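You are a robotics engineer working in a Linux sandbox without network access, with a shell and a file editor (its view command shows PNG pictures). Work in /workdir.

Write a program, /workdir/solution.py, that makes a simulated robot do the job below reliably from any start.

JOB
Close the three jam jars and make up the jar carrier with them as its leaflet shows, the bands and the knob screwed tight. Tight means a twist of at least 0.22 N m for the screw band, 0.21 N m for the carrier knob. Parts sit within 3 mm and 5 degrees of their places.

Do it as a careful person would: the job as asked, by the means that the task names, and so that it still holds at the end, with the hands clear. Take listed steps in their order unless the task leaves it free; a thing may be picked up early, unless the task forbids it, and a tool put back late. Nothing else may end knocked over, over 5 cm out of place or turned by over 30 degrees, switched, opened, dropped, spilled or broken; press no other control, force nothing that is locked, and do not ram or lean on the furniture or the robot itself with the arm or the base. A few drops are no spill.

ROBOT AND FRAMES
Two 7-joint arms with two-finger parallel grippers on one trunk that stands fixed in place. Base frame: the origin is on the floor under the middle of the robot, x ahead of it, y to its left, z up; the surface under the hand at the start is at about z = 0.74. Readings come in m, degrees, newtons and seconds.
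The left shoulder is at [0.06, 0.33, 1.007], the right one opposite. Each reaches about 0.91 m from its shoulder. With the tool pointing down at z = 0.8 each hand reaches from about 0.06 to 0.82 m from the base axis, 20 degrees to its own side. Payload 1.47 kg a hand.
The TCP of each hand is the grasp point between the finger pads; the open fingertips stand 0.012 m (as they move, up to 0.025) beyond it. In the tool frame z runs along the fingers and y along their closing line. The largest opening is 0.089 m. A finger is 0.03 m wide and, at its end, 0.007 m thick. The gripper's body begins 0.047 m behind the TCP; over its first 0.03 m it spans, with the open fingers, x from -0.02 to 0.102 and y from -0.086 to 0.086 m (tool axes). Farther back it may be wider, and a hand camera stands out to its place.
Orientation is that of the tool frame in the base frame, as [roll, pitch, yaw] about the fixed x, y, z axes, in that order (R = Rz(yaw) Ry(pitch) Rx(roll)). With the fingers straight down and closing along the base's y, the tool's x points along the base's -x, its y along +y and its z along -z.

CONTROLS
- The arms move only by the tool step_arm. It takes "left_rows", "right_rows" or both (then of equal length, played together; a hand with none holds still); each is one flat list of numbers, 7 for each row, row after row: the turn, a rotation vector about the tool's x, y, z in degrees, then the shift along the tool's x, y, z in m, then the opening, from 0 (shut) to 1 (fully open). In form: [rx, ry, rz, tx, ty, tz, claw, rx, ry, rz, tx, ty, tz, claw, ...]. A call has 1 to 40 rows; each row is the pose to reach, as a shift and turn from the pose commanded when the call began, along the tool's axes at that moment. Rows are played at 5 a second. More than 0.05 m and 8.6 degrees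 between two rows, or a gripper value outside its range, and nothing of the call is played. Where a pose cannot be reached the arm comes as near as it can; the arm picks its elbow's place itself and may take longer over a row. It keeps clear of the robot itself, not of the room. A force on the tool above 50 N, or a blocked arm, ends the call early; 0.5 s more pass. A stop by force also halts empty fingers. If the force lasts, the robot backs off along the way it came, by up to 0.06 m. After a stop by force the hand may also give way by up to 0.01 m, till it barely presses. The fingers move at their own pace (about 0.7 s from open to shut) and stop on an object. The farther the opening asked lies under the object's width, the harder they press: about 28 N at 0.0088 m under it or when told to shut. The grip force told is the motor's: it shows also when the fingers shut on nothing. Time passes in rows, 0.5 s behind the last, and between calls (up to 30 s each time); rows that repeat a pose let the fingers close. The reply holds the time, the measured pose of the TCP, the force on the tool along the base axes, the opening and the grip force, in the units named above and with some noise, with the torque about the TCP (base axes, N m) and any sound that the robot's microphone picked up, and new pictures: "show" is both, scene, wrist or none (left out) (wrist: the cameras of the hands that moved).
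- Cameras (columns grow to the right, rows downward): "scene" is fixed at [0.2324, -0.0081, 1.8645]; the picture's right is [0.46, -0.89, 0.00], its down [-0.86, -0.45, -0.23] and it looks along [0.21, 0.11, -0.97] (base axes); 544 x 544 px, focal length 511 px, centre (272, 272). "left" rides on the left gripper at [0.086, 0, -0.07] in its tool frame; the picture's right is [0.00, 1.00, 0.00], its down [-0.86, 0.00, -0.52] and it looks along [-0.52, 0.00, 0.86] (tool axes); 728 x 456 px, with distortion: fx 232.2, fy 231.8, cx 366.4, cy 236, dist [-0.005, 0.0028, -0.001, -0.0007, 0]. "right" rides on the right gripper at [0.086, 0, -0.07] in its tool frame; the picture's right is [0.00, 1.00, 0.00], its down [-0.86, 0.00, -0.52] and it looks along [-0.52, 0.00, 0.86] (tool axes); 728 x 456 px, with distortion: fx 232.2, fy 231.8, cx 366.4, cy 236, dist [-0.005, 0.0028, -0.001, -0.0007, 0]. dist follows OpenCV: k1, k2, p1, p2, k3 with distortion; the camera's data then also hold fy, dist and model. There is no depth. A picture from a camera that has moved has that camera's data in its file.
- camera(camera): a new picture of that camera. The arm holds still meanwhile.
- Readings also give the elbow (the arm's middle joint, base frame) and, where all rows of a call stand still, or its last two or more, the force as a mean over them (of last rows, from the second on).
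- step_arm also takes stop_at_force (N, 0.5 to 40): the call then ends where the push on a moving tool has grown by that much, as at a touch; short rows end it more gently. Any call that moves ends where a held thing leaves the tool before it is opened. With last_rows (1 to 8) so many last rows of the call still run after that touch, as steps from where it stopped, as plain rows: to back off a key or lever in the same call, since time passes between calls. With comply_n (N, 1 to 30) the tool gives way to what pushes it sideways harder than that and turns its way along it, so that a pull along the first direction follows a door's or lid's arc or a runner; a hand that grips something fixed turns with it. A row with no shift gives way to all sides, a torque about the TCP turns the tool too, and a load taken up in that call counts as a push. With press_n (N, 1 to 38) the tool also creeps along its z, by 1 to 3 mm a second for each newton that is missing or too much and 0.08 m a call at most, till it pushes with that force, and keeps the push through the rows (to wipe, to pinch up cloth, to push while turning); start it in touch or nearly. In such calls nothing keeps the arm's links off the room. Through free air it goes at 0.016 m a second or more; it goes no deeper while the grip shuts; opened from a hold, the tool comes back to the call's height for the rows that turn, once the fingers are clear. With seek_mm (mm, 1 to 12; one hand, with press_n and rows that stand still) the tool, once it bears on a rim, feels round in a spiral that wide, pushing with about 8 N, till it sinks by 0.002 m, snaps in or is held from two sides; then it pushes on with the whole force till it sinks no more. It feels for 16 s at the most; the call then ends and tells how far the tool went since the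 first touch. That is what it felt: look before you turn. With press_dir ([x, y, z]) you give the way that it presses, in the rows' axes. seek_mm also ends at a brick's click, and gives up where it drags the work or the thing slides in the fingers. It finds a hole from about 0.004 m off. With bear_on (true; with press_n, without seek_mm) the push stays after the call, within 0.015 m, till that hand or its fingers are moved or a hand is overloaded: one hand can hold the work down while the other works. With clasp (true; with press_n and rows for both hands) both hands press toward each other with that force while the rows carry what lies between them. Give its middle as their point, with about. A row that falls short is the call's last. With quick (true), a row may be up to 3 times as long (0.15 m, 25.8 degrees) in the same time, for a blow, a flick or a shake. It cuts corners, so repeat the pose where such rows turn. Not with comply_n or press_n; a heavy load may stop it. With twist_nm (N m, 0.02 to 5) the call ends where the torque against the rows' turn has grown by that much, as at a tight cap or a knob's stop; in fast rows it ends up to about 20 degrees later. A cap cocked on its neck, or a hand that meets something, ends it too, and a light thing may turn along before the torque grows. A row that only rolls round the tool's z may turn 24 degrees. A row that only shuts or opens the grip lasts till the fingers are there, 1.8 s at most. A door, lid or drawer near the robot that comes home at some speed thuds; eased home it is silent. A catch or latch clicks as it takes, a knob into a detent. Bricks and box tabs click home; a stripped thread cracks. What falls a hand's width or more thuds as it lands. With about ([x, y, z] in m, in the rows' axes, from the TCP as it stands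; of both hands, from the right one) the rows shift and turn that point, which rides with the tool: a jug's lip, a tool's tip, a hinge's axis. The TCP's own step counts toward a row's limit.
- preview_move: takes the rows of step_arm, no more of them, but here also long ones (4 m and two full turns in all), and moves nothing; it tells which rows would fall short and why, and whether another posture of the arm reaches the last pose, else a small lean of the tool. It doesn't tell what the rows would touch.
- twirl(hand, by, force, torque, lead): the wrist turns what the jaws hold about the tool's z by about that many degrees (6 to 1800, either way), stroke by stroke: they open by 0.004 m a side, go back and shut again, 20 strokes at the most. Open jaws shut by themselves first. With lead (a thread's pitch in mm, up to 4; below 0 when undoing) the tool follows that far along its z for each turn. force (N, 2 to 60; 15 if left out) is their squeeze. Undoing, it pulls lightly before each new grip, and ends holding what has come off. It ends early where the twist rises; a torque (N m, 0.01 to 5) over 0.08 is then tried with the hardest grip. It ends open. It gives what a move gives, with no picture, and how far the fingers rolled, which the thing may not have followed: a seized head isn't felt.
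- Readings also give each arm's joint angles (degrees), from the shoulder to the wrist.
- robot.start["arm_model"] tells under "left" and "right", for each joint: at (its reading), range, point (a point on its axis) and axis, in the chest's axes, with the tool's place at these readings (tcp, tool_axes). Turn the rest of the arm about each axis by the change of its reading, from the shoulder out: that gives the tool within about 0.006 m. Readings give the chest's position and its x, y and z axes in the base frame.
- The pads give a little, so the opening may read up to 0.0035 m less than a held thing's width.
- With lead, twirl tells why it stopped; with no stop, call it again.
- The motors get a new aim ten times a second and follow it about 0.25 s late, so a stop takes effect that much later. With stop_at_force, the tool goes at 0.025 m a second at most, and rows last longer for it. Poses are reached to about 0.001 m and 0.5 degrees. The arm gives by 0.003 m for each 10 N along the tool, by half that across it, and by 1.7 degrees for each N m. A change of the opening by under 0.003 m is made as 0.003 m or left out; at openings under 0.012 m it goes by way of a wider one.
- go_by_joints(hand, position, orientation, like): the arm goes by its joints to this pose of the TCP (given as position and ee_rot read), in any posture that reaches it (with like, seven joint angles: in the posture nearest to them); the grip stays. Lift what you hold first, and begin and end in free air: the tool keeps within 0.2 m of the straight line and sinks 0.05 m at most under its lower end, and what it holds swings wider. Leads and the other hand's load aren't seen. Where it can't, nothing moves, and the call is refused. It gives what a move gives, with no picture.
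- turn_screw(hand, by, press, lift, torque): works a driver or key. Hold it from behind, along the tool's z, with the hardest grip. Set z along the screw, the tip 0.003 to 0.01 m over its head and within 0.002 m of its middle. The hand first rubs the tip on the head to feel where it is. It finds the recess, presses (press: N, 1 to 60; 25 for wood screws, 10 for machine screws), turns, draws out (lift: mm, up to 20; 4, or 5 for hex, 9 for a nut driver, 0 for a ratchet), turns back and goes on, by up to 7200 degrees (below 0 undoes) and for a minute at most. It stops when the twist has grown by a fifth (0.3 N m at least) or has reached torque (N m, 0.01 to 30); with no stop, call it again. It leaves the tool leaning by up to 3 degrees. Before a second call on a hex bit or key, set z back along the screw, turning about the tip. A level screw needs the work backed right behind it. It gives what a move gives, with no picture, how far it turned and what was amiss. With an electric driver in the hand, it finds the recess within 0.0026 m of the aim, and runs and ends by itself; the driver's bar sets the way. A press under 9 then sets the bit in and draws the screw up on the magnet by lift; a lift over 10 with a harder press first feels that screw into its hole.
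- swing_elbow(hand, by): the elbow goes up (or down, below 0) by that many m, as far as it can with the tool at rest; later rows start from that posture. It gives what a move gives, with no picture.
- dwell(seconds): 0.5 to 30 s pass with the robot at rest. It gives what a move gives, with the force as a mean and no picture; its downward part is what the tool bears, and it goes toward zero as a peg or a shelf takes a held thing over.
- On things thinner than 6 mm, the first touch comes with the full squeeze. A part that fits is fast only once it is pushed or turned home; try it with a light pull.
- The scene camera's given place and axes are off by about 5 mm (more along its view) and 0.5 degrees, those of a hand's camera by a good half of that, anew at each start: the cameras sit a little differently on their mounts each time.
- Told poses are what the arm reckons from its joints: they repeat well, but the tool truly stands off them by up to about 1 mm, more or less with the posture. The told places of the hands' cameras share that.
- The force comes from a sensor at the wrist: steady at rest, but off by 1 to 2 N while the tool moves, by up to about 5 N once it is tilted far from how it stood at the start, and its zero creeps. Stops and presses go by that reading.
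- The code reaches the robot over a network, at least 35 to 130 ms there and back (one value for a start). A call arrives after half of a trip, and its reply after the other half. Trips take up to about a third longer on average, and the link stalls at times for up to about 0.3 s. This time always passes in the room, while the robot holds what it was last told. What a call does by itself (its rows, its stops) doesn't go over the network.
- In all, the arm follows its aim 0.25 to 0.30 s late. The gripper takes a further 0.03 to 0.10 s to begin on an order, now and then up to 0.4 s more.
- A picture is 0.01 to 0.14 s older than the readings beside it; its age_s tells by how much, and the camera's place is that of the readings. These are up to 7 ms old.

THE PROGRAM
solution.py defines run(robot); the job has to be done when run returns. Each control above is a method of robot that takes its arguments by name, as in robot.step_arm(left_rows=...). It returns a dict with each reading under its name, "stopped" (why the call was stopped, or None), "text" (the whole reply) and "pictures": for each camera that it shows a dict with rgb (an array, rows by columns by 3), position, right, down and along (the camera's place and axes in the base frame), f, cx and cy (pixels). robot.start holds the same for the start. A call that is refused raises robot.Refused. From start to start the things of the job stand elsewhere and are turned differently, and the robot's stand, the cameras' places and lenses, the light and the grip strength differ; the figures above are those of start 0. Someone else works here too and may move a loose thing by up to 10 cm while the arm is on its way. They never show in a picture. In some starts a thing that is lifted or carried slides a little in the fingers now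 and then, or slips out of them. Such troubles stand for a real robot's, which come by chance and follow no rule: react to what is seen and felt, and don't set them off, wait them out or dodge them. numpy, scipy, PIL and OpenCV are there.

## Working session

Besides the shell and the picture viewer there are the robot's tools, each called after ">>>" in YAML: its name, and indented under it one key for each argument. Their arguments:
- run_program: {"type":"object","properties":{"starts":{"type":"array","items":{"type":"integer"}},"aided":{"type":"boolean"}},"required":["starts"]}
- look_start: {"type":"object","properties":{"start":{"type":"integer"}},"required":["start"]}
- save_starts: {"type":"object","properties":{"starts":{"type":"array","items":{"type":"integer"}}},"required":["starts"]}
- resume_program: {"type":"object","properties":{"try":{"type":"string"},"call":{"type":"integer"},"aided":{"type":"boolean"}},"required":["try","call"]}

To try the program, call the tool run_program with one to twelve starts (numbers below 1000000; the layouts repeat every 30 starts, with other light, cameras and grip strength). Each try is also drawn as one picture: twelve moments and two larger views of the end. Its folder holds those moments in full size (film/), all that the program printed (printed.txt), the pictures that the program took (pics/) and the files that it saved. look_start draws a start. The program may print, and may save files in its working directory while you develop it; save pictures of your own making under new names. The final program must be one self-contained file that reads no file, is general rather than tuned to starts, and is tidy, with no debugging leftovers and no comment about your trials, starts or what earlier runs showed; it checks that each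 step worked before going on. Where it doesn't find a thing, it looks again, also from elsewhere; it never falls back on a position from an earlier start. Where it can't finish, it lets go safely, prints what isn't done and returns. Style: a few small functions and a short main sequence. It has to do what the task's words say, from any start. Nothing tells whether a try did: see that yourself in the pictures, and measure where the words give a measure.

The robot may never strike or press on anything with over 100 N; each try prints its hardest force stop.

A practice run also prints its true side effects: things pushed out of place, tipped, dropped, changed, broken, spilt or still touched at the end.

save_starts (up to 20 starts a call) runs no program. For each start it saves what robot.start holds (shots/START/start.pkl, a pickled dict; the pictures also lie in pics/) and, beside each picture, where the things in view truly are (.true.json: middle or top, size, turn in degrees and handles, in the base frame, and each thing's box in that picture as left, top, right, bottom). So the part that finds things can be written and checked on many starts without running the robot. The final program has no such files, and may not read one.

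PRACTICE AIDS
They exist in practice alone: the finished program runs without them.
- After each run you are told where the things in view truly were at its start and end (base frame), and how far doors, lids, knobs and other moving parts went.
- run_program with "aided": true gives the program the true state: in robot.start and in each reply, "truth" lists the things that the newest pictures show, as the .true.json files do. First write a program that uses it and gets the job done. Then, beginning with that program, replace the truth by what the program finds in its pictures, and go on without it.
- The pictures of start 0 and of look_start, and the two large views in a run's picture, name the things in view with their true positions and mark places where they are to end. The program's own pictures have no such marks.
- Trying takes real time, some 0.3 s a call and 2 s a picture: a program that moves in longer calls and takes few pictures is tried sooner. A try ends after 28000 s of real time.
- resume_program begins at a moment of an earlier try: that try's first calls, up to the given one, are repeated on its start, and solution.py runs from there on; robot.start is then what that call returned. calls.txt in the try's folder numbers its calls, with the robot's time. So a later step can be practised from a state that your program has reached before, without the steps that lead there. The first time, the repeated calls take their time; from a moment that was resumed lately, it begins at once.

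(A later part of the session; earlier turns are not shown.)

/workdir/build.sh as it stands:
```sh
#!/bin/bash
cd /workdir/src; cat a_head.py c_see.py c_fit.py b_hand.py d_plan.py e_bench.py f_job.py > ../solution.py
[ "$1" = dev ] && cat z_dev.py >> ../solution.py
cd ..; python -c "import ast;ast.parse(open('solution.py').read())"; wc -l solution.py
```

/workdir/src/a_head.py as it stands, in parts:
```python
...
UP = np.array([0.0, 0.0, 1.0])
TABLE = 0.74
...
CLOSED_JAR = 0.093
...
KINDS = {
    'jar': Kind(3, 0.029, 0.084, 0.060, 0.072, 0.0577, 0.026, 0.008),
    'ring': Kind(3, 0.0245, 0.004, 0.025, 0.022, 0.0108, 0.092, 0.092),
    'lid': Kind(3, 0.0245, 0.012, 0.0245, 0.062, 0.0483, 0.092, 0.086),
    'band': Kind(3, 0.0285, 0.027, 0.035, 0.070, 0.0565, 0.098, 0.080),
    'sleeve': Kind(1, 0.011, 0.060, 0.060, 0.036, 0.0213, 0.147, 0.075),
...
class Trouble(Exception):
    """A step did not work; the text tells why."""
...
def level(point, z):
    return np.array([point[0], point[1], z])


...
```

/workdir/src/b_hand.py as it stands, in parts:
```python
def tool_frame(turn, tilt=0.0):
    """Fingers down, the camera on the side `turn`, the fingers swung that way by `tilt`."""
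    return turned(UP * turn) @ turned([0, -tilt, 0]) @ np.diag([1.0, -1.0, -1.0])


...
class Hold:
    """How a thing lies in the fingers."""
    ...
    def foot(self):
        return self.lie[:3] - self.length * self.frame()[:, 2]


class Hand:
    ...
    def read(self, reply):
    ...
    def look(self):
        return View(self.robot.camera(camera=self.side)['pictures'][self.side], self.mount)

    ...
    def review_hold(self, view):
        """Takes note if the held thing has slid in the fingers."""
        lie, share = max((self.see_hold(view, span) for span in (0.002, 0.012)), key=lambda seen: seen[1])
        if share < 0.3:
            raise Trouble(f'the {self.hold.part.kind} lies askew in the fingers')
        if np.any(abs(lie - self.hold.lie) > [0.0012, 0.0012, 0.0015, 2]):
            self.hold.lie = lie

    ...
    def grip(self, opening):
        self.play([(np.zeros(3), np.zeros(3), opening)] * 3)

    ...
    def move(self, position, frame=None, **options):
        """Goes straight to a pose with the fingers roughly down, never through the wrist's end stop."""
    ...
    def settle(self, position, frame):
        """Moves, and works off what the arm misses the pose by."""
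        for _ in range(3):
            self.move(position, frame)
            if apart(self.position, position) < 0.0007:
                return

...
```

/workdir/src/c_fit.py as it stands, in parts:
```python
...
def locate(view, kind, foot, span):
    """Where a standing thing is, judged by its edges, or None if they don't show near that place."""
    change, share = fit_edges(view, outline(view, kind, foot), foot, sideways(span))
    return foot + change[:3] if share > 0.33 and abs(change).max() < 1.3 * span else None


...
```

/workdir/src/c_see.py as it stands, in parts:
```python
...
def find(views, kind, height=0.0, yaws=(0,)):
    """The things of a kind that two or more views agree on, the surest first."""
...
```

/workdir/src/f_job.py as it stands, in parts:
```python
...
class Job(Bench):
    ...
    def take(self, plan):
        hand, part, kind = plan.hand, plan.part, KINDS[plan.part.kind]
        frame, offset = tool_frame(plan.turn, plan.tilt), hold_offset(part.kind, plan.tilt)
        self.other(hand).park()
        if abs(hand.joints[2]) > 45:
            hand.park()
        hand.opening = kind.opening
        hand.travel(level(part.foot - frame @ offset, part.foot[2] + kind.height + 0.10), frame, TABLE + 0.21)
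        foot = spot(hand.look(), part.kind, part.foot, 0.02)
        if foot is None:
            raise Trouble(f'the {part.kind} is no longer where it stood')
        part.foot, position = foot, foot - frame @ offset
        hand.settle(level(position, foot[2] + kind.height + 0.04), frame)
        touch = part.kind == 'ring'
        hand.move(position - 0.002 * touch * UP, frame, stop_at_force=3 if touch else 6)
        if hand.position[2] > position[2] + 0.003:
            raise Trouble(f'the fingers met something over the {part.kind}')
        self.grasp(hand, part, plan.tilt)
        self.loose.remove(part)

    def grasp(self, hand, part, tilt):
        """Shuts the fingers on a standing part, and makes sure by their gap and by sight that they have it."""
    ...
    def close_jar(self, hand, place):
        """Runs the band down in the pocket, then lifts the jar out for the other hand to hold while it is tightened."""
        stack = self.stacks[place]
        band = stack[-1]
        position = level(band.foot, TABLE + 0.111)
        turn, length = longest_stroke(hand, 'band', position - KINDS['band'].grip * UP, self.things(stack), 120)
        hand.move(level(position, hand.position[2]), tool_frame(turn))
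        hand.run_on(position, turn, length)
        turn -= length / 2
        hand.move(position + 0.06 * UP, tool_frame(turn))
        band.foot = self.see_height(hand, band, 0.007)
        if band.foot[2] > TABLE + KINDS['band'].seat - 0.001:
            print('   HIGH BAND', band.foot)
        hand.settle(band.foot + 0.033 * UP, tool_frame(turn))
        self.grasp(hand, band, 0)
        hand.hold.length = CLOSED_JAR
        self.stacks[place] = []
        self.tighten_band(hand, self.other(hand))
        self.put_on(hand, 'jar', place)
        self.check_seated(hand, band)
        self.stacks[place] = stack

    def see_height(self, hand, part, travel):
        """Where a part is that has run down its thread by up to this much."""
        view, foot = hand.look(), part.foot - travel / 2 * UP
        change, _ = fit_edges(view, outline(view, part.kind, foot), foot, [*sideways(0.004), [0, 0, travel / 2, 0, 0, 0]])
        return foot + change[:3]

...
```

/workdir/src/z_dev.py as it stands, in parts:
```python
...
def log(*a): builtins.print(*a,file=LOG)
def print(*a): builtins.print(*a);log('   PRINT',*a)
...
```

```bash
cd /workdir; grep -E "^   (LOC|HOLD|SHORT|SEEK|TWIST|HEIGHT|CARRIER|MOUNT|PRINT|HIGH)|DEVERR" runs/019_start35/log.txt | sed -E 's/\[ ?0\.[0-9]+ +-?0\.[0-9]+ +0\.[0-9]+ ?\]//; s/<[a-z_<]+//; s/np.float64//g' | cut -c4-130 | head -120
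```

```text
MOUNT [ 1.06  1.48  1.03 -0.19 -0.35  0.16]
MOUNT [ 1.92 -1.13  1.02 -0.02 -0.3   0.16]
LOC carrier see_carrier [0.5051 0.1343 0.74  ] share 0.86 moved [-2.9  0.3] ERR [ 0.1 -0.7  0. ] 0
CARRIER [0.5051 0.1343 0.74  ] 51.3 share 0.38 -0.7
LOC jar spot [0.3908 0.4616 0.74  ] share 0.97 moved [-0.2 -0.2] ERR [0.8 0.6 0. ] 0
HOLD jar grasp 0.002 [ 0.3 -0.2 -0.5  0.2] share 0.87 TRUE (array([-0.8, -0.7, -0. ]), 0)
HOLD jar review_hold 0.002 [-0.  -0.2 -0.1  0. ] share 0.80 TRUE (array([-1.2, -0.5, -0.2]), 0)
HOLD jar review_hold 0.012 [-0.  -0.2 -0.1  0. ] share 0.81 TRUE (array([-1.2, -0.5, -0.2]), 0)
LOC carrier see_carrier [0.5051 0.1341 0.74  ] share 0.67 moved [-0.  -0.1] ERR [ 0.1 -0.9  0. ] 0
CARRIER [0.5051 0.1341 0.74  ] 52.0 share 0.38 -0.0
SHORT jar -0.1
LOC jar check_seated  share 0.78 moved [1.4 0.3] ERR [ 0.6 -0.1  0. ] 0
LOC jar spot [0.6904 0.453  0.74  ] share 0.92 moved [-0.8 -0.3] ERR [ 0.4 -0.   0. ] 0
HOLD jar grasp 0.002 [ 0.4 -0.4 -0.2  0.3] share 0.79 TRUE (array([-0.4, -0.3,  0. ]), 0)
HOLD jar review_hold 0.002 [-0.1  0.1  0.  -0.2] share 0.71 TRUE (array([-0.2,  0.5, -0.2]), 0)
HOLD jar review_hold 0.012 [-0.1  0.1  0.  -0.2] share 0.71 TRUE (array([-0.2,  0.5, -0.2]), 0)
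LOC carrier see_carrier [0.5046 0.1342 0.74  ] share 0.69 moved [-0.5  0.1] ERR [-0.4 -0.8  0. ] 0
CARRIER [0.5046 0.1342 0.74  ] 51.6 share 0.50 -0.4
SHORT jar 0.4
LOC jar check_seated  share 0.85 moved [1.1 0.4] ERR [ 0.3 -0.3  0. ] 0
LOC jar spot [0.7251 0.266  0.74  ] share 0.93 moved [-1.5  0.2] ERR [ 0.1 -0.   0. ] 0
PRINT Looking again: the fingers met something over the jar
LOC jar spot [0.7424 0.2186 0.74  ] share 0.88 moved [-1.9  0.4] ERR [ 0.4 -0.4 -0. ] 0
HOLD jar grasp 0.002 [ 0.2 -0.5 -0.2  0.3] share 0.81 TRUE (array([-0.5, -0.8, -0. ]), 0)
HOLD jar review_hold 0.002 [ 0.1  0.6 -0.4 -0.3] share 0.88 TRUE (array([-0.1, -0.3,  0.2]), 0)
HOLD jar review_hold 0.012 [ 0.1  0.6 -0.3 -0.3] share 0.86 TRUE (array([-0.1, -0.3,  0.2]), 0)
LOC carrier see_carrier [0.5048 0.1346 0.74  ] share 0.67 moved [0.2 0.4] ERR [-0.2 -0.4  0. ] 0
CARRIER [0.5048 0.1346 0.74  ] 51.5 share 0.45 -0.5
SHORT jar 0.0
LOC jar check_seated  share 0.83 moved [ 0.5 -0.8] ERR [-0.1 -0.6  0. ] 0
LOC ring spot  share 0.90 moved [-0.2 -0.2] ERR [ 0.  -0.1 -0. ] 0
HOLD ring grasp 0.002 [ 0.  -0.1 -1.1 -0.3] share 0.70 TRUE (array([-1. , -0.3, -0. ]), 1)
HOLD ring review_hold 0.002 [ 0.3 -0.1  0.6  0.3] share 0.81 TRUE (array([ 0.3, -0.4, -0.4]), 1)
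HOLD ring review_hold 0.012 [ 0.3 -0.1  0.6  0.3] share 0.81 TRUE (array([ 0.3, -0.4, -0.4]), 1)
LOC carrier see_carrier [0.5053 0.1349 0.74  ] share 0.71 moved [0.5 0.2] ERR [ 0.3 -0.1  0. ] 0
CARRIER [0.5053 0.1349 0.74  ] 51.2 share 0.60 -0.8
LOC jar see_seat  share 0.67 moved [ 0.6 -0.2] ERR [ 0.7 -0.   0. ] 0
SHORT ring -0.0
LOC ring check_seated  share 0.63 moved [0.6 0.1] ERR [0.3 0.1 0. ] 0
LOC ring spot  share 0.90 moved [-0.5 -0.1] ERR [-0.2 -0.5 -0. ] 0
HOLD ring grasp 0.002 [ 1.4 -0.1 -0.7  0.3] share 0.77 TRUE (array([ 1.2, -0.2,  0. ]), 0)
HOLD ring review_hold 0.002 [-0.6 -0.5  1.1  0.5] share 0.52 TRUE (array([0.4, 0. , 0.5]), 1)
HOLD ring review_hold 0.012 [-0.6 -0.5  1.1  0.5] share 0.52 TRUE (array([0.4, 0. , 0.5]), 1)
LOC carrier see_carrier [0.5049 0.134  0.74  ] share 0.53 moved [-0.4 -0.9] ERR [-0.1 -1.   0. ] 0
CARRIER [0.5049 0.134  0.74  ] 51.1 share 0.34 -0.9
LOC jar see_seat  share 0.74 moved [0.7 0.1] ERR [ 0.4 -0.3  0. ] 0
SHORT ring 0.2
LOC ring check_seated  share 0.68 moved [ 0.1 -1.8] ERR [ 0.5 -0.1  0. ] 0
LOC ring spot  share 0.89 moved [-0.3 -0. ] ERR [-0.  -0.6 -0. ] 0
HOLD ring grasp 0.002 [ 0.3 -0.3 -0.7  0. ] share 0.71 TRUE (array([ 0. , -0.8,  0. ]), 1)
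HOLD ring review_hold 0.002 [-0.2 -0.  -0.2  0. ] share 0.75 TRUE (array([-0.3, -0.7,  0.2]), 0)
HOLD ring review_hold 0.012 [-0.1 -0.  -0.2 -0. ] share 0.75 TRUE (array([-0.3, -0.7,  0.2]), 0)
LOC carrier see_carrier [0.5055 0.1341 0.74  ] share 0.73 moved [0.5 0.1] ERR [ 0.5 -0.9  0. ] 0
CARRIER [0.5055 0.1341 0.74  ] 51.4 share 0.47 -0.6
LOC jar see_seat  share 0.71 moved [1.3 0.4] ERR [ 0.4 -0.2  0. ] 0
SHORT ring -0.3
LOC ring check_seated  share 0.58 moved [-0.3 -0.8] ERR [ 0.1 -1.   0. ] 0
LOC lid spot [ 0.3771 -0.0695  0.74  ] share 0.89 moved [ 0.2 -0.5] ERR [0.1 0.5 0. ] 0
HOLD lid grasp 0.002 [-0.4 -0.5 -0.3 -0.7] share 0.89 TRUE (array([-0.7, -0.2,  0. ]), 0)
HOLD lid review_hold 0.002 [-0.9 -0.   0.6  0.8] share 0.87 TRUE (array([-0.4, -0.9, -0.3]), 0)
HOLD lid review_hold 0.012 [ 5.   0.1 -0.6  9.6] share 0.79 TRUE (array([-0.4, -0.9, -0.3]), 0)
LOC carrier see_carrier [0.5051 0.1348 0.74  ] share 0.66 moved [-0.4  0.7] ERR [ 0.1 -0.2  0. ] 0
CARRIER [0.5051 0.1348 0.74  ] 51.0 share 0.54 -1.0
LOC mouth see_seat  share 0.97 moved [ 0.3 -0.1] ERR [ 0.4 -0.1  0. ] 0
SHORT lid -0.4
LOC lid check_seated  share 0.65 moved [-0.9  0.8] ERR [0.5 0.7 0. ] 0
LOC lid spot [ 0.5653 -0.0985  0.74  ] share 0.76 moved [-0.2 -0. ] ERR [-0.7 -0.5  0. ] 0
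HOLD lid grasp 0.002 [ 0.3 -0.3 -0.2 -0.7] share 0.61 TRUE (array([-0.2,  0. ,  0. ]), 0)
HOLD lid review_hold 0.002 [-0.4 -0.   0.4  0.5] share 1.00 TRUE (array([ 0.4, -0.3, -0.2]), 0)
HOLD lid review_hold 0.012 [-0.4 -0.   0.4  0.5] share 1.00 TRUE (array([ 0.4, -0.3, -0.2]), 0)
LOC carrier see_carrier [0.5048 0.1343 0.74  ] share 0.75 moved [-0.3 -0.5] ERR [-0.2 -0.7  0. ] 0
CARRIER [0.5048 0.1343 0.74  ] 50.9 share 0.40 -1.1
LOC mouth see_seat  share 0.88 moved [ 1.2 -1.2] ERR [-0.3 -0.   0. ] 0
SHORT lid -0.4
LOC lid check_seated  share 0.79 moved [0.1 0.2] ERR [-0.1  0.1  0. ] 0
LOC lid spot [ 0.805  -0.1171  0.74  ] share 0.82 moved [ 0.4 -0.1] ERR [ 0.  -0.1 -0. ] 0
HOLD lid grasp 0.002 [ 0.6 -0.3 -0.4 -1.2] share 0.97 TRUE (array([0.1, 0.1, 0. ]), 0)
HOLD lid review_hold 0.002 [-1.3 -0.4  1.6  1.6] share 0.79 TRUE (array([ 0.5, -0.7,  0.2]), 0)
HOLD lid review_hold 0.012 [-1.3 -0.4  1.6  1.6] share 0.79 TRUE (array([ 0.5, -0.7,  0.2]), 0)
LOC carrier see_carrier [0.5045 0.1349 0.74  ] share 0.59 moved [-0.3  0.6] ERR [-0.5 -0.1  0. ] 0
CARRIER [0.5045 0.1349 0.74  ] 51.0 share 0.51 -1.0
LOC mouth see_seat  share 0.55 moved [1.9 0. ] ERR [-0.4  0.   0. ] 0
SHORT lid -1.8
LOC lid check_seated  share 0.79 moved [0.3 1.4] ERR [-0.1  0.4  0. ] 0
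LOC band spot [0.4483 0.3473 0.74  ] share 0.93 moved [-1.3 -0.5] ERR [ 0.3  0.3 -0. ] 0
HOLD band grasp 0.002 [ 0.1 -0.3 -0.4  0.1] share 0.95 TRUE (array([-0.3, -0.8, -0.5]), 0)
HOLD band review_hold 0.002 [-0.2  0.3 -0.4  0.6] share 0.91 TRUE (array([-0.5, -1. ,  0.2]), 0)
HOLD band review_hold 0.012 [-0.1  0.2 -0.4  0.6] share 0.92 TRUE (array([-0.5, -1. ,  0.2]), 0)
LOC carrier see_carrier [0.5053 0.1342 0.74  ] share 0.75 moved [ 0.8 -0.7] ERR [ 0.3 -0.8  0. ] 0
CARRIER [0.5053 0.1342 0.74  ] 50.7 share 0.61 -1.3
LOC lid see_seat  share 0.79 moved [2.4 1.1] ERR [ 0.6 -0.7  0. ] 0
SHORT band 5.5
SEEK -7.5
LOC band check_seated [0.5282 0.0786 0.82  ] share 0.65 moved [-1.4  1.3] ERR [ 0.2 -0.4  0. ] 0
HEIGHT band  share 0.67 [0.528 0.079 0.816]
HOLD band grasp 0.002 [-0.1 -0.3  0.5  0.6] share 0.49 TRUE (array([-0.5, -0.1,  0.5]), 0)
HOLD band review_hold 0.002 [ 0.4 -0.2 -1.1 -0.7] share 0.89 TRUE (array([-0.1, -0.3,  0.1]), 0)
HOLD band review_hold 0.012 [ 0.4 -0.2 -1.1 -0.7] share 0.88 TRUE (array([-0.1, -0.3,  0.1]), 0)
TWIST 0.44
HOLD band review_hold 0.002 [0.3 0.2 1.9 0.2] share 0.79 TRUE (array([-0.1, -0.7,  2.4]), 1)
HOLD band review_hold 0.012 [0.3 0.2 1.9 0.2] share 0.79 TRUE (array([-0.1, -0.7,  2.4]), 1)
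LOC carrier see_carrier [0.5053 0.1342 0.74  ] share 0.65 moved [-0.  0.] ERR [ 0.3 -0.8  0. ] 0
CARRIER [0.5053 0.1342 0.74  ] 51.4 share 0.30 -0.6
SHORT band 0.6
LOC band check_seated  share 0.68 moved [ 0.9 -0.8] ERR [ 0.8 -0.3  0. ] 0
LOC band spot [0.5876 0.3711 0.74  ] share 0.99 moved [-2.9  0.6] ERR [0.6 0.1 0. ] 0
HOLD band grasp 0.002 [ 0.4 -0.  -0.4 -0. ] share 0.99 TRUE (array([-0.7, -0.7, -0.5]), 0)
HOLD band review_hold 0.002 [0.4 0.1 0.1 0.9] share 0.68 TRUE (array([ 0.2,  0.9, -0. ]), 0)
HOLD band review_hold 0.012 [0.4 0.1 0.2 0.9] share 0.69 TRUE (array([ 0.2,  0.9, -0. ]), 0)
LOC carrier see_carrier [0.5045 0.1346 0.74  ] share 0.76 moved [-0.8  0.4] ERR [-0.5 -0.4  0. ] 0
CARRIER [0.5045 0.1346 0.74  ] 51.0 share 0.67 -1.0
LOC lid see_seat  share 0.95 moved [ 1.3 -1.3] ERR [-0.5 -0.   0. ] 0
SHORT band -0.3
LOC band check_seated [0.4444 0.1422 0.82  ] share 0.69 moved [-0.2 -0.8] ERR [-0.6 -0.8  0. ] 0
HEIGHT band  share 0.83 [0.444 0.143 0.814]
HOLD band grasp 0.002 [-0.5  0.1  1.3 -0.2] share 0.72 TRUE (array([-0.8, -0.7,  2.3]), 0)
HOLD band review_hold 0.002 [ 0.2 -0.3 -0.2  0.9] share 0.79 TRUE (array([-1. , -0.2,  2. ]), 0)
HOLD band review_hold 0.012 [ 0.2 -0.3 -0.2  0.9] share 0.80 TRUE (array([-1. , -0.2,  2. ]), 0)
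TWIST 0.53
HOLD band review_hold 0.002 [ 0.4 -0.3  3.2  0.9] share 0.60 TRUE (array([-0.8,  0.8,  4.7]), 0)
```

```bash
cd /workdir; grep -E "^   (LOC|HOLD|SHORT|SEEK|TWIST|HEIGHT|CARRIER|MOUNT|PRINT|HIGH)|DEVERR" runs/019_start35/log.txt | sed -E 's/<[a-z_<]+//; s/np.float64//g' | grep -v "0.012 " | cut -c4-130 | tail -22; grep -A3 -B3 "SHORT band 5.5" runs/019_start35/log.txt | cut -c1-420;  grep -B8 "PRINT Looking" runs/019_start35/log.txt | cut -c1-260
```

```text
HOLD band review_hold 0.002 [ 1.4 -0.1  0.6 -0.3] share 0.87 TRUE (array([-0.3, -0.2,  3. ]), 1)
LOC carrier see_carrier [0.5051 0.1346 0.74  ] share 0.65 moved [ 0.3 -0. ] ERR [ 0.1 -0.4  0. ] 0
CARRIER [0.5051 0.1346 0.74  ] 51.5 share 0.50 -0.5
SHORT band 2.1
LOC band check_seated [0.5423 0.1826 0.814 ] share 0.59 moved [-1.4 -0.5] ERR [ 0.3 -0.4  0. ] 0
LOC sleeve spot [ 0.3976 -0.1268  0.74  ] share 0.97 moved [-0.1 -0.3] ERR [-0.4  0.2 -0. ] 0
HOLD sleeve grasp 0.002 [-0.7 -0.5  0.8 -0.3] share 0.93 TRUE (array([0.2, 0.1, 0. ]), 0)
HOLD sleeve review_hold 0.002 [-0.   0.1 -0.5  0.2] share 0.91 TRUE (array([ 0.2, -0.6,  0.1]), 0)
LOC carrier see_carrier [0.5053 0.1342 0.74  ] share 0.65 moved [ 0.2 -0.3] ERR [ 0.3 -0.8  0. ] 0
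CARRIER [0.5053 0.1342 0.74  ] 51.2 share 0.63 -0.8
SHORT sleeve -0.2
LOC sleeve check_seated [0.505  0.1347 0.815 ] share 0.49 moved [-0.2  0.5] ERR [ 0.  -0.3  0. ] 0
LOC knob spot [ 0.3709 -0.182   0.74  ] share 0.73 moved [-0.9 -0.5] ERR [-0.1 -0.  -0. ] 0
HOLD knob grasp 0.002 [ 0.1 -0.3 -0.1 -0.2] share 0.83 TRUE (array([ 0.1, -0.5,  0. ]), 0)
HOLD knob review_hold 0.002 [-0.4 -0.4  1.1  0.8] share 0.81 TRUE (array([ 0.3, -0.4,  0.1]), 0)
LOC carrier see_carrier [0.5053 0.1345 0.74  ] share 0.65 moved [0.  0.3] ERR [ 0.3 -0.5  0. ] 0
CARRIER [0.5053 0.1345 0.74  ] 51.3 share 0.44 -0.7
SHORT knob 0.3
LOC knob check_seated [0.5049 0.1344 0.882 ] share 0.73 moved [-0.4 -0.1] ERR [-0.1 -0.6  0. ] 0
TWIST 0.44
HEIGHT knob [0.5056 0.1339 0.8756] share 0.62 [0.505 0.135 0.875]
PRINT The carrier is made up; the bands and the knob are tight.
411.2 l move<lower<put_on [0.5292, 0.0777, 0.9419] [-179.9, 0.2, -30.0] F [-0.1, -0.2, -0.3] T -0.01 w 0.0567 q 49 9 
412.5 l move<settle<lower [0.529, 0.077, 0.8793] [-179.9, 0.2, -30.1] F [0.1, 0.1, 0.0] T 0.01 w 0.0567 q 45 12 
414.2 l move<lower<put_on [0.5301, 0.0776, 0.8609] [-179.9, 0.2, -30.0] F [-0.1, 0.1, 0.1] T 0.0 w 0.0567 q 44 13 stopped in row 1 (left hand): the force on the tool changed by as much as was asked; the commanded pose now lies on the row's line, as far along as the tool got
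   SHORT band 5.5
431.4 l seek<put_on<fit [0.5284, 0.0794, 0.8534] [179.4, 0.2, -29.1] F [-1.5, -5.5, 7.7] T 0.04 w 0.0567 q 43 13 the left tool went since the first touch: [-0.0016, 0.0034, -0.0058]
   SEEK -7.5
433.2 l grip<let_go<leave [0.5282, 0.0791, 0.8534] [179.5, 0.2, -29.1] F [-0.2, -0.1, 0.0] T 0.01 w 0.0673 q 42 13 
132.9 l move<park<take [0.4435, 0.1428, 0.9997] [179.9, 0.0, -179.9] F [0.1, -0.4, -0.3] T 0.0 w 0.0679 q 47 -163 
135.9 l swing_to<park<take [0.2794, 0.5802, 1.0498] [179.9, -0.3, 0.3] F [0.3, -0.1, -0.5] T 0.0 w 0.0679 q -1 -48 
139.7 l move<travel<take [0.7284, 0.2664, 0.9501] [180.0, 0.2, -9.8] F [0.2, 0.0, -0.4] T 0.0 w 0.0719 q 25 3 
141.8 l move<travel<take [0.7275, 0.2659, 0.9242] [179.9, 0.2, -9.8] F [0.1, -0.3, -0.2] T -0.01 w 0.0719 q 25 4 
   PIC 24 take<fit
   LOC jar spot<take<fit [0.7251 0.266  0.74  ] share 0.93 moved [-1.5  0.2] ERR [ 0.1 -0.   0. ] 0
143.2 l move<settle<take [0.7251, 0.2659, 0.8637] [179.9, 0.2, -9.9] F [0.2, -0.3, -0.4] T 0.01 w 0.0719 q 24 5 
145.2 l move<take<fit [0.7258, 0.2662, 0.8421] [-180.0, 0.0, -10.2] F [0.1, 0.4, 0.8] T 0.0 w 0.0719 q 24 5 stopped in row 2 (left hand): the force on the tool changed by as much as was asked; the commanded pose now lies on the row's line, as far along as the 
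   PRINT Looking again: the fingers met something over the jar
```

```bash
cd /workdir; python - <<'E'
s=open('src/f_job.py').read()
s=s.replace('''        hand.settle(level(position, foot[2] + kind.height + 0.04), frame)
        touch''','''        hand.settle(level(position, foot[2] + kind.height + 0.04), frame)
        if locate(hand.look(), part.kind, foot, 0.003) is None:
            raise Trouble(f'the {part.kind} is no longer where it stood')
        touch''')
s=s.replace('''        turn -= length / 2
        hand.move(position + 0.06 * UP, tool_frame(turn))
        band.foot = self.see_height(hand, band, 0.007)
        if band.foot[2] > TABLE + KINDS['band'].seat - 0.001:
            print('   HIGH BAND', band.foot)
        hand.settle(band.foot + 0.033 * UP, tool_frame(turn))
        self.grasp(hand, band, 0)
        hand.hold.length = CLOSED_JAR
        self.stacks[place] = []
''','''        hand.settle(position - 0.004 * UP, tool_frame(turn - length / 2))
        hand.grip(0)
        hand.hold = Hold(band, CLOSED_JAR, np.array([0, 0, 0.005, 0]), np.zeros(4))
        hand.review_hold(hand.look())
        if hand.position[2] - hand.hold.lie[2] > band.foot[2] + KINDS['band'].height - 0.001:
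            print('   HIGH BAND')
        self.stacks[place] = []
''')
open('src/f_job.py','w').write(s)
E
./build.sh dev
cat > dev/rep.py <<'E'
import sys,re,glob,numpy as np
for r in sorted(sum((glob.glob('/workdir/runs/'+a) for a in sys.argv[1:]),[])):
    L=open(r+'/log.txt').read().split('\n');print('==',r[14:],len(L));tw=[];errs=[];sh=[];t='0'
    for i,l in enumerate(L):
        if l[:1].isdigit():t=l.split()[0]
        show=False
        if l.startswith('   LOC'):
            m=re.search(r'ERR \[ *(\S+) +(\S+)',l)
            if m: errs.append(np.hypot(float(m[1]),float(m[2])));show=errs[-1]>2
            show|=' None share' in l
        elif l.startswith('   HOLD'):
            m=re.search(r'(0\.0\d+) \[([^\]]*)\] share (\S+)',l);v=np.array(m[2].split(),float)
            tr=re.search(r'TRUE \(array\(\[([^\]]*)\]\), (\d+)',l)
            big=tr and (abs(np.array(tr[1].split(','),float))[:2].max()>2 or int(tr[2])>2 or abs(float(tr[1].split(',')[2]))>(3.5 if 'band' in l else 1.5))
            show=big or float(m[3])<0.4 and m[1]!='0.012' or (m[1]=='0.002' and 'grasp' not in l and (abs(v)>[1.5,1.5,3.5 if 'band' in l else 2,2.5]).any()) or 'grasp' in l and (abs(v)>[2,2,2,3]).any()
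        elif l.startswith('   SHORT'): show=abs(float(l.split()[2]))>2.4
        elif l.startswith('   TWIST'): tw.append(float(l.split()[1]))
        elif l.startswith(('   PRINT','   SEEK','   HEIGHT','DEVERR','Traceback')): show=True
        elif 'left the tool' in l or 'heard' in l or 'blocked' in l or 'above 50' in l: print('  ',l[:70],'...',l[l.find(' w '):][:150])
        if show: print('  ',t,re.sub(r' +',' ',l.replace('array',''))[:170])
    print('   twists',tw,'loc err p50/p95',np.percentile(errs or [0],[50,95]).round(1))
E
python dev/rep.py '019*'
```

```text
1073 solution.py
== 019_start35 740
   145.2  PRINT Looking again: the fingers met something over the jar
   414.2  SHORT band 5.5
   431.4  SEEK -7.5
   500.9  HEIGHT band [0.5291 0.0774 0.816 ] share 0.67 [0.528 0.079 0.816]
   679.3  HEIGHT band [0.4457 0.142 0.8158] share 0.83 [0.444 0.143 0.814]
   723.6  HOLD band review_hold<put_on 0.002 [ 0.4 -0.3 3.2 0.9] share 0.60 TRUE (([-0.8, 0.8, 4.7]), 0)
   723.6  HOLD band review_hold<put_on 0.012 [ 0.4 -0.3 3.2 1. ] share 0.60 TRUE (([-0.8, 0.8, 4.7]), 0)
   836.0  HEIGHT band [0.5445 0.1836 0.8153] share 0.72 [0.544 0.183 0.814]
   1100.9  HEIGHT knob [0.5056 0.1339 0.8756] share 0.62 [0.505 0.135 0.875]
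   1100.9  PRINT The carrier is made up; the bands and the knob are tight.
   twists [0.44, 0.53, 0.46, 0.44] loc err p50/p95 [0.5 1. ]
```

>>> run_program:
  starts: [31,34,36,38,39,40]
  aided: true

```text
start 31: the program ran to its end; ended at 676 s after 321 calls; force stops 0; side effects: none; picture: runs/020_start31/film.png
truly, at the start (base frame, m): jar carrier middle [0.561, 0.086, 0.813], turned -92.0 degrees; glass-top jar middle [0.519, 0.537, 0.782], turned -5.0 degrees; sealing ring middle [0.551, -0.09, 0.756], turned -95.0 degrees; glass disc lid middle [0.424, -0.114, 0.746], turned -53.0 degrees; glass-top jar middle [0.762, 0.185, 0.782], turned -108.0 degrees; sealing ring middle [0.544, -0.171, 0.756], turned -95.0 degrees; glass disc lid middle [0.72, 0.051, 0.746], turned 2.0 degrees; glass-top jar middle [0.448, 0.262, 0.782], turned -162.0 degrees; sealing ring middle [0.537, -0.253, 0.756], turned -95.0 degrees; glass disc lid middle [0.724, -0.121, 0.746], turned -165.0 degrees; wooden sleeve middle [0.779, -0.228, 0.77], turned 22.0 degrees; screw band middle [0.537, 0.254, 0.753], turned -91.0 degrees; screw band middle [0.72, 0.3, 0.753], turned 18.0 degrees; screw band middle [0.705, 0.429, 0.753], turned 14.0 degrees; carrier knob middle [0.633, -0.13, 0.755], turned 102.0 degrees; ribbed drying board middle [0.544, -0.171, 0.747], turned -95.0 degrees
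truly, at the end (base frame, m): jar carrier middle [0.561, 0.086, 0.813], turned -92.0 degrees; glass-top jar middle [0.567, 0.576, 0.769], turned -52.0 degrees; sealing ring middle [0.551, -0.09, 0.756], turned -95.0 degrees; glass disc lid middle [0.424, -0.114, 0.746], turned -53.0 degrees; glass-top jar middle [0.499, 0.088, 0.79], turned -58.0 degrees; sealing ring middle [0.544, -0.171, 0.756], turned -95.0 degrees; glass disc lid middle [0.72, 0.051, 0.746], turned 2.0 degrees; glass-top jar middle [0.589, 0.03, 0.79], turned 148.0 degrees; sealing ring middle [0.537, -0.253, 0.756], turned -95.0 degrees; glass disc lid middle [0.724, -0.121, 0.746], turned -165.0 degrees; wooden sleeve middle [0.779, -0.228, 0.77], turned 22.0 degrees; screw band middle [0.537, 0.254, 0.753], turned -91.0 degrees; screw band middle [0.72, 0.3, 0.753], turned 18.0 degrees; screw band middle [0.705, 0.429, 0.753], turned 14.0 degrees; carrier knob middle [0.633, -0.13, 0.755], turned 102.0 degrees
Looking again: the jar slipped out of the fingers
Looking again: no jar is within reach
Looking again: no jar is within reach
Looking again: no jar is within reach
Looking again: no jar is within reach
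Looking again: no jar is within reach
Looking again: no jar is within reach
Looking again: no jar is within reach
Not finished: no jar is within reach

start 34: the program ran to its end; ended at 1280 s after 608 calls; force stops 0; side effects: none; picture: runs/020_start34/film.png
truly, at the start (base frame, m): jar carrier middle [0.707, -0.032, 0.813], turned -81.0 degrees; glass-top jar middle [0.543, 0.067, 0.782], turned 96.0 degrees; sealing ring middle [0.564, -0.211, 0.756], turned -85.0 degrees; glass disc lid middle [0.46, -0.277, 0.746], turned 91.0 degrees; glass-top jar middle [0.449, 0.211, 0.782], turned -50.0 degrees; sealing ring middle [0.571, -0.293, 0.756], turned -85.0 degrees; glass disc lid middle [0.866, -0.315, 0.746], turned -104.0 degrees; glass-top jar middle [0.454, 0.43, 0.782], turned 73.0 degrees; sealing ring middle [0.579, -0.374, 0.756], turned -85.0 degrees; glass disc lid middle [0.434, -0.049, 0.746], turned -10.0 degrees; wooden sleeve middle [0.658, -0.422, 0.77], turned -30.0 degrees; screw band middle [0.451, 0.111, 0.753], turned 136.0 degrees; screw band middle [0.656, 0.239, 0.753], turned 38.0 degrees; screw band middle [0.627, 0.456, 0.753], turned 43.0 degrees; carrier knob middle [0.51, -0.054, 0.755], turned 124.0 degrees; ribbed drying board middle [0.571, -0.293, 0.747], turned -85.0 degrees
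truly, at the end (base frame, m): jar carrier middle [0.663, -0.011, 0.813], turned -75.0 degrees; glass-top jar middle [0.603, -0.029, 0.79], turned -163.0 degrees; glass disc lid middle [0.708, -0.056, 0.832], turned -165.0 degrees; glass-top jar middle [0.708, -0.055, 0.79], turned -34.0 degrees; glass disc lid middle [0.602, -0.029, 0.832], turned -161.0 degrees; glass-top jar middle [0.679, 0.048, 0.79], turned -148.0 degrees; glass disc lid middle [0.678, 0.048, 0.832], turned 150.0 degrees; wooden sleeve middle [0.663, -0.011, 0.845], turned 10.0 degrees; screw band middle [0.708, -0.055, 0.827], turned 7.0 degrees; screw band middle [0.679, 0.048, 0.827], turned -26.0 degrees; screw band middle [0.603, -0.029, 0.827], turned 1.0 degrees; carrier knob middle [0.663, -0.011, 0.89], turned -39.0 degrees
Looking again: the jar is no longer where it stood
The carrier is made up; the bands and the knob are tight.

start 36: the program ran to its end; ended at 1120 s after 606 calls; force stops 0; side effects: none; picture: runs/020_start36/film.png
truly, at the start (base frame, m): jar carrier middle [0.502, 0.133, 0.813], turned 88.0 degrees; glass-top jar middle [0.735, 0.117, 0.782], turned -122.0 degrees; sealing ring middle [0.465, -0.063, 0.756], turned -98.0 degrees; glass disc lid middle [0.637, -0.178, 0.746], turned -98.0 degrees; glass-top jar middle [0.551, 0.32, 0.782], turned 89.0 degrees; sealing ring middle [0.454, -0.144, 0.756], turned -98.0 degrees; glass disc lid middle [0.7, -0.104, 0.746], turned -102.0 degrees; glass-top jar middle [0.66, 0.315, 0.782], turned 138.0 degrees; sealing ring middle [0.443, -0.225, 0.756], turned -98.0 degrees; glass disc lid middle [0.575, -0.287, 0.746], turned 71.0 degrees; wooden sleeve middle [0.584, -0.005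, 0.77], turned -138.0 degrees; screw band middle [0.674, 0.224, 0.753], turned 10.0 degrees; screw band middle [0.485, 0.42, 0.753], turned 148.0 degrees; screw band middle [0.813, 0.433, 0.753], turned 121.0 degrees; carrier knob middle [0.756, 0.017, 0.755], turned -77.0 degrees; ribbed drying board middle [0.454, -0.144, 0.747], turned -98.0 degrees
truly, at the end (base frame, m): jar carrier middle [0.502, 0.133, 0.813], turned 88.0 degrees; glass-top jar middle [0.562, 0.13, 0.79], turned -92.0 degrees; glass disc lid middle [0.563, 0.13, 0.832], turned -59.0 degrees; glass-top jar middle [0.469, 0.079, 0.79], turned -111.0 degrees; glass disc lid middle [0.47, 0.079, 0.832], turned 76.0 degrees; glass-top jar middle [0.475, 0.188, 0.79], turned 91.0 degrees; glass disc lid middle [0.475, 0.187, 0.832], turned -4.0 degrees; wooden sleeve middle [0.584, -0.005, 0.77], turned -138.0 degrees; screw band middle [0.475, 0.188, 0.827], turned 108.0 degrees; screw band middle [0.469, 0.079, 0.827], turned 153.0 degrees; screw band middle [0.562, 0.13, 0.833], turned 91.0 degrees; carrier knob middle [0.756, 0.017, 0.755], turned -77.0 degrees
Looking again: the lid is no longer where it stood
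Looking again: the band does not sit in its place
Looking again: no band is within reach
Looking again: no band is within reach
Looking again: no band is within reach
Looking again: no band is within reach
Looking again: no band is within reach
Not finished: no band is within reach

start 38: the program ran to its end; ended at 1383 s after 689 calls; force stops 0; side effects: none; picture: runs/020_start38/film.png
truly, at the start (base frame, m): jar carrier middle [0.51, 0.083, 0.813], turned 177.0 degrees; glass-top jar middle [0.696, 0.013, 0.782], turned 164.0 degrees; sealing ring middle [0.506, -0.136, 0.756], turned -98.0 degrees; glass disc lid middle [0.63, -0.088, 0.746], turned -69.0 degrees; glass-top jar middle [0.509, 0.331, 0.782], turned -16.0 degrees; sealing ring middle [0.495, -0.217, 0.756], turned -98.0 degrees; glass disc lid middle [0.735, -0.116, 0.746], turned 154.0 degrees; glass-top jar middle [0.482, 0.549, 0.782], turned -65.0 degrees; sealing ring middle [0.484, -0.298, 0.756], turned -98.0 degrees; glass disc lid middle [0.807, -0.226, 0.746], turned -77.0 degrees; wooden sleeve middle [0.591, -0.246, 0.77], turned -129.0 degrees; screw band middle [0.726, 0.266, 0.753], turned 61.0 degrees; screw band middle [0.396, 0.393, 0.753], turned -143.0 degrees; screw band middle [0.641, 0.422, 0.753], turned -60.0 degrees; carrier knob middle [0.64, 0.25, 0.755], turned 140.0 degrees; ribbed drying board middle [0.495, -0.217, 0.747], turned -98.0 degrees
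truly, at the end (base frame, m): jar carrier middle [0.51, 0.083, 0.813], turned 177.0 degrees; glass-top jar middle [0.514, 0.145, 0.79], turned -41.0 degrees; glass disc lid middle [0.514, 0.146, 0.832], turned -4.0 degrees; glass-top jar middle [0.455, 0.054, 0.79], turned 167.0 degrees; glass disc lid middle [0.455, 0.055, 0.832], turned -47.0 degrees; glass-top jar middle [0.563, 0.048, 0.79], turned 64.0 degrees; glass disc lid middle [0.563, 0.048, 0.832], turned 101.0 degrees; wooden sleeve middle [0.51, 0.084, 0.845], turned -98.0 degrees; screw band middle [0.514, 0.145, 0.827], turned -9.0 degrees; screw band middle [0.455, 0.054, 0.827], turned -119.0 degrees; screw band middle [0.563, 0.048, 0.827], turned -97.0 degrees; carrier knob middle [0.51, 0.083, 0.89], turned 110.0 degrees
Looking again: the knob is no longer where it stood
Looking again: the knob is no longer where it stood
Looking again: the knob is no longer where it stood
Looking again: the knob is no longer where it stood
The carrier is made up; the bands and the knob are tight.

start 39: the program ran to its end; ended at 1258 s after 663 calls; force stops 0; side effects: none; picture: runs/020_start39/film.png
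truly, at the start (base frame, m): jar carrier middle [0.554, 0.145, 0.813], turned -83.0 degrees; glass-top jar middle [0.537, 0.314, 0.782], turned -97.0 degrees; sealing ring middle [0.512, -0.048, 0.756], turned -89.0 degrees; glass disc lid middle [0.682, -0.025, 0.746], turned -111.0 degrees; glass-top jar middle [0.521, 0.43, 0.782], turned 85.0 degrees; sealing ring middle [0.513, -0.13, 0.756], turned -89.0 degrees; glass disc lid middle [0.516, -0.375, 0.746], turned 10.0 degrees; glass-top jar middle [0.517, 0.521, 0.782], turned 83.0 degrees; sealing ring middle [0.514, -0.212, 0.756], turned -89.0 degrees; glass disc lid middle [0.647, -0.108, 0.746], turned -84.0 degrees; wooden sleeve middle [0.74, 0.101, 0.77], turned -48.0 degrees; screw band middle [0.723, 0.224, 0.753], turned -79.0 degrees; screw band middle [0.386, 0.219, 0.753], turned -149.0 degrees; screw band middle [0.616, 0.432, 0.753], turned -85.0 degrees; carrier knob middle [0.415, -0.093, 0.755], turned 146.0 degrees; ribbed drying board middle [0.513, -0.13, 0.747], turned -89.0 degrees
truly, at the end (base frame, m): jar carrier middle [0.554, 0.145, 0.813], turned -83.0 degrees; glass-top jar middle [0.594, 0.095, 0.79], turned 75.0 degrees; glass disc lid middle [0.594, 0.096, 0.832], turned 37.0 degrees; glass-top jar middle [0.493, 0.136, 0.79], turned -167.0 degrees; glass disc lid middle [0.579, 0.202, 0.832], turned 83.0 degrees; glass-top jar middle [0.579, 0.202, 0.79], turned 153.0 degrees; glass disc lid middle [0.493, 0.136, 0.832], turned -27.0 degrees; wooden sleeve middle [0.555, 0.145, 0.845], turned -28.0 degrees; screw band middle [0.579, 0.202, 0.827], turned 147.0 degrees; screw band middle [0.594, 0.095, 0.827], turned -166.0 degrees; screw band middle [0.493, 0.136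, 0.827], turned -127.0 degrees; carrier knob middle [0.415, -0.093, 0.755], turned 146.0 degrees
Looking again: the jar is no longer where it stood
Looking again: the ring slipped out of the fingers
Looking again: the knob is no longer where it stood
Looking again: the knob is no longer where it stood
Looking again: the knob is no longer where it stood
Looking again: the knob is no longer where it stood
Looking again: the knob is no longer where it stood
Looking again: the knob is no longer where it stood
Looking again: the knob is no longer where it stood
Not finished: the knob is no longer where it stood

start 40: the program ran to its end; ended at 1243 s after 627 calls; force stops 0; side effects: none; picture: runs/020_start40/film.png
truly, at the start (base frame, m): jar carrier middle [0.561, 0.032, 0.813], turned -89.0 degrees; glass-top jar middle [0.575, 0.363, 0.782], turned 45.0 degrees; sealing ring middle [0.521, -0.165, 0.756], turned -100.0 degrees; glass disc lid middle [0.657, -0.16, 0.746], turned -98.0 degrees; glass-top jar middle [0.638, 0.202, 0.782], turned -68.0 degrees; sealing ring middle [0.506, -0.245, 0.756], turned -100.0 degrees; glass disc lid middle [0.395, -0.302, 0.746], turned 52.0 degrees; glass-top jar middle [0.389, 0.476, 0.782], turned -138.0 degrees; sealing ring middle [0.492, -0.326, 0.756], turned -100.0 degrees; glass disc lid middle [0.67, -0.314, 0.746], turned 102.0 degrees; wooden sleeve middle [0.747, 0.109, 0.77], turned 62.0 degrees; screw band middle [0.729, -0.065, 0.753], turned -178.0 degrees; screw band middle [0.449, 0.318, 0.753], turned 8.0 degrees; screw band middle [0.685, 0.358, 0.753], turned 126.0 degrees; carrier knob middle [0.809, -0.24, 0.755], turned -171.0 degrees; ribbed drying board middle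 [0.506, -0.245, 0.747], turned -100.0 degrees
truly, at the end (base frame, m): jar carrier middle [0.561, 0.032, 0.813], turned -89.0 degrees; glass-top jar middle [0.499, 0.03, 0.79], turned -155.0 degrees; glass disc lid middle [0.594, -0.023, 0.832], turned -108.0 degrees; glass-top jar middle [0.592, 0.085, 0.79], turned -113.0 degrees; glass disc lid middle [0.592, 0.085, 0.832], turned -35.0 degrees; glass-top jar middle [0.593, -0.022, 0.79], turned 172.0 degrees; glass disc lid middle [0.498, 0.031, 0.832], turned -138.0 degrees; wooden sleeve middle [0.561, 0.032, 0.845], turned 80.0 degrees; screw band middle [0.592, 0.085, 0.827], turned -49.0 degrees; screw band middle [0.593, -0.022, 0.827], turned 174.0 degrees; screw band middle [0.499, 0.03, 0.827], turned 140.0 degrees; carrier knob middle [0.561, 0.032, 0.89], turned -153.0 degrees
Looking again: the band is no longer where it stood
The carrier is made up; the bands and the knob are tight.
```

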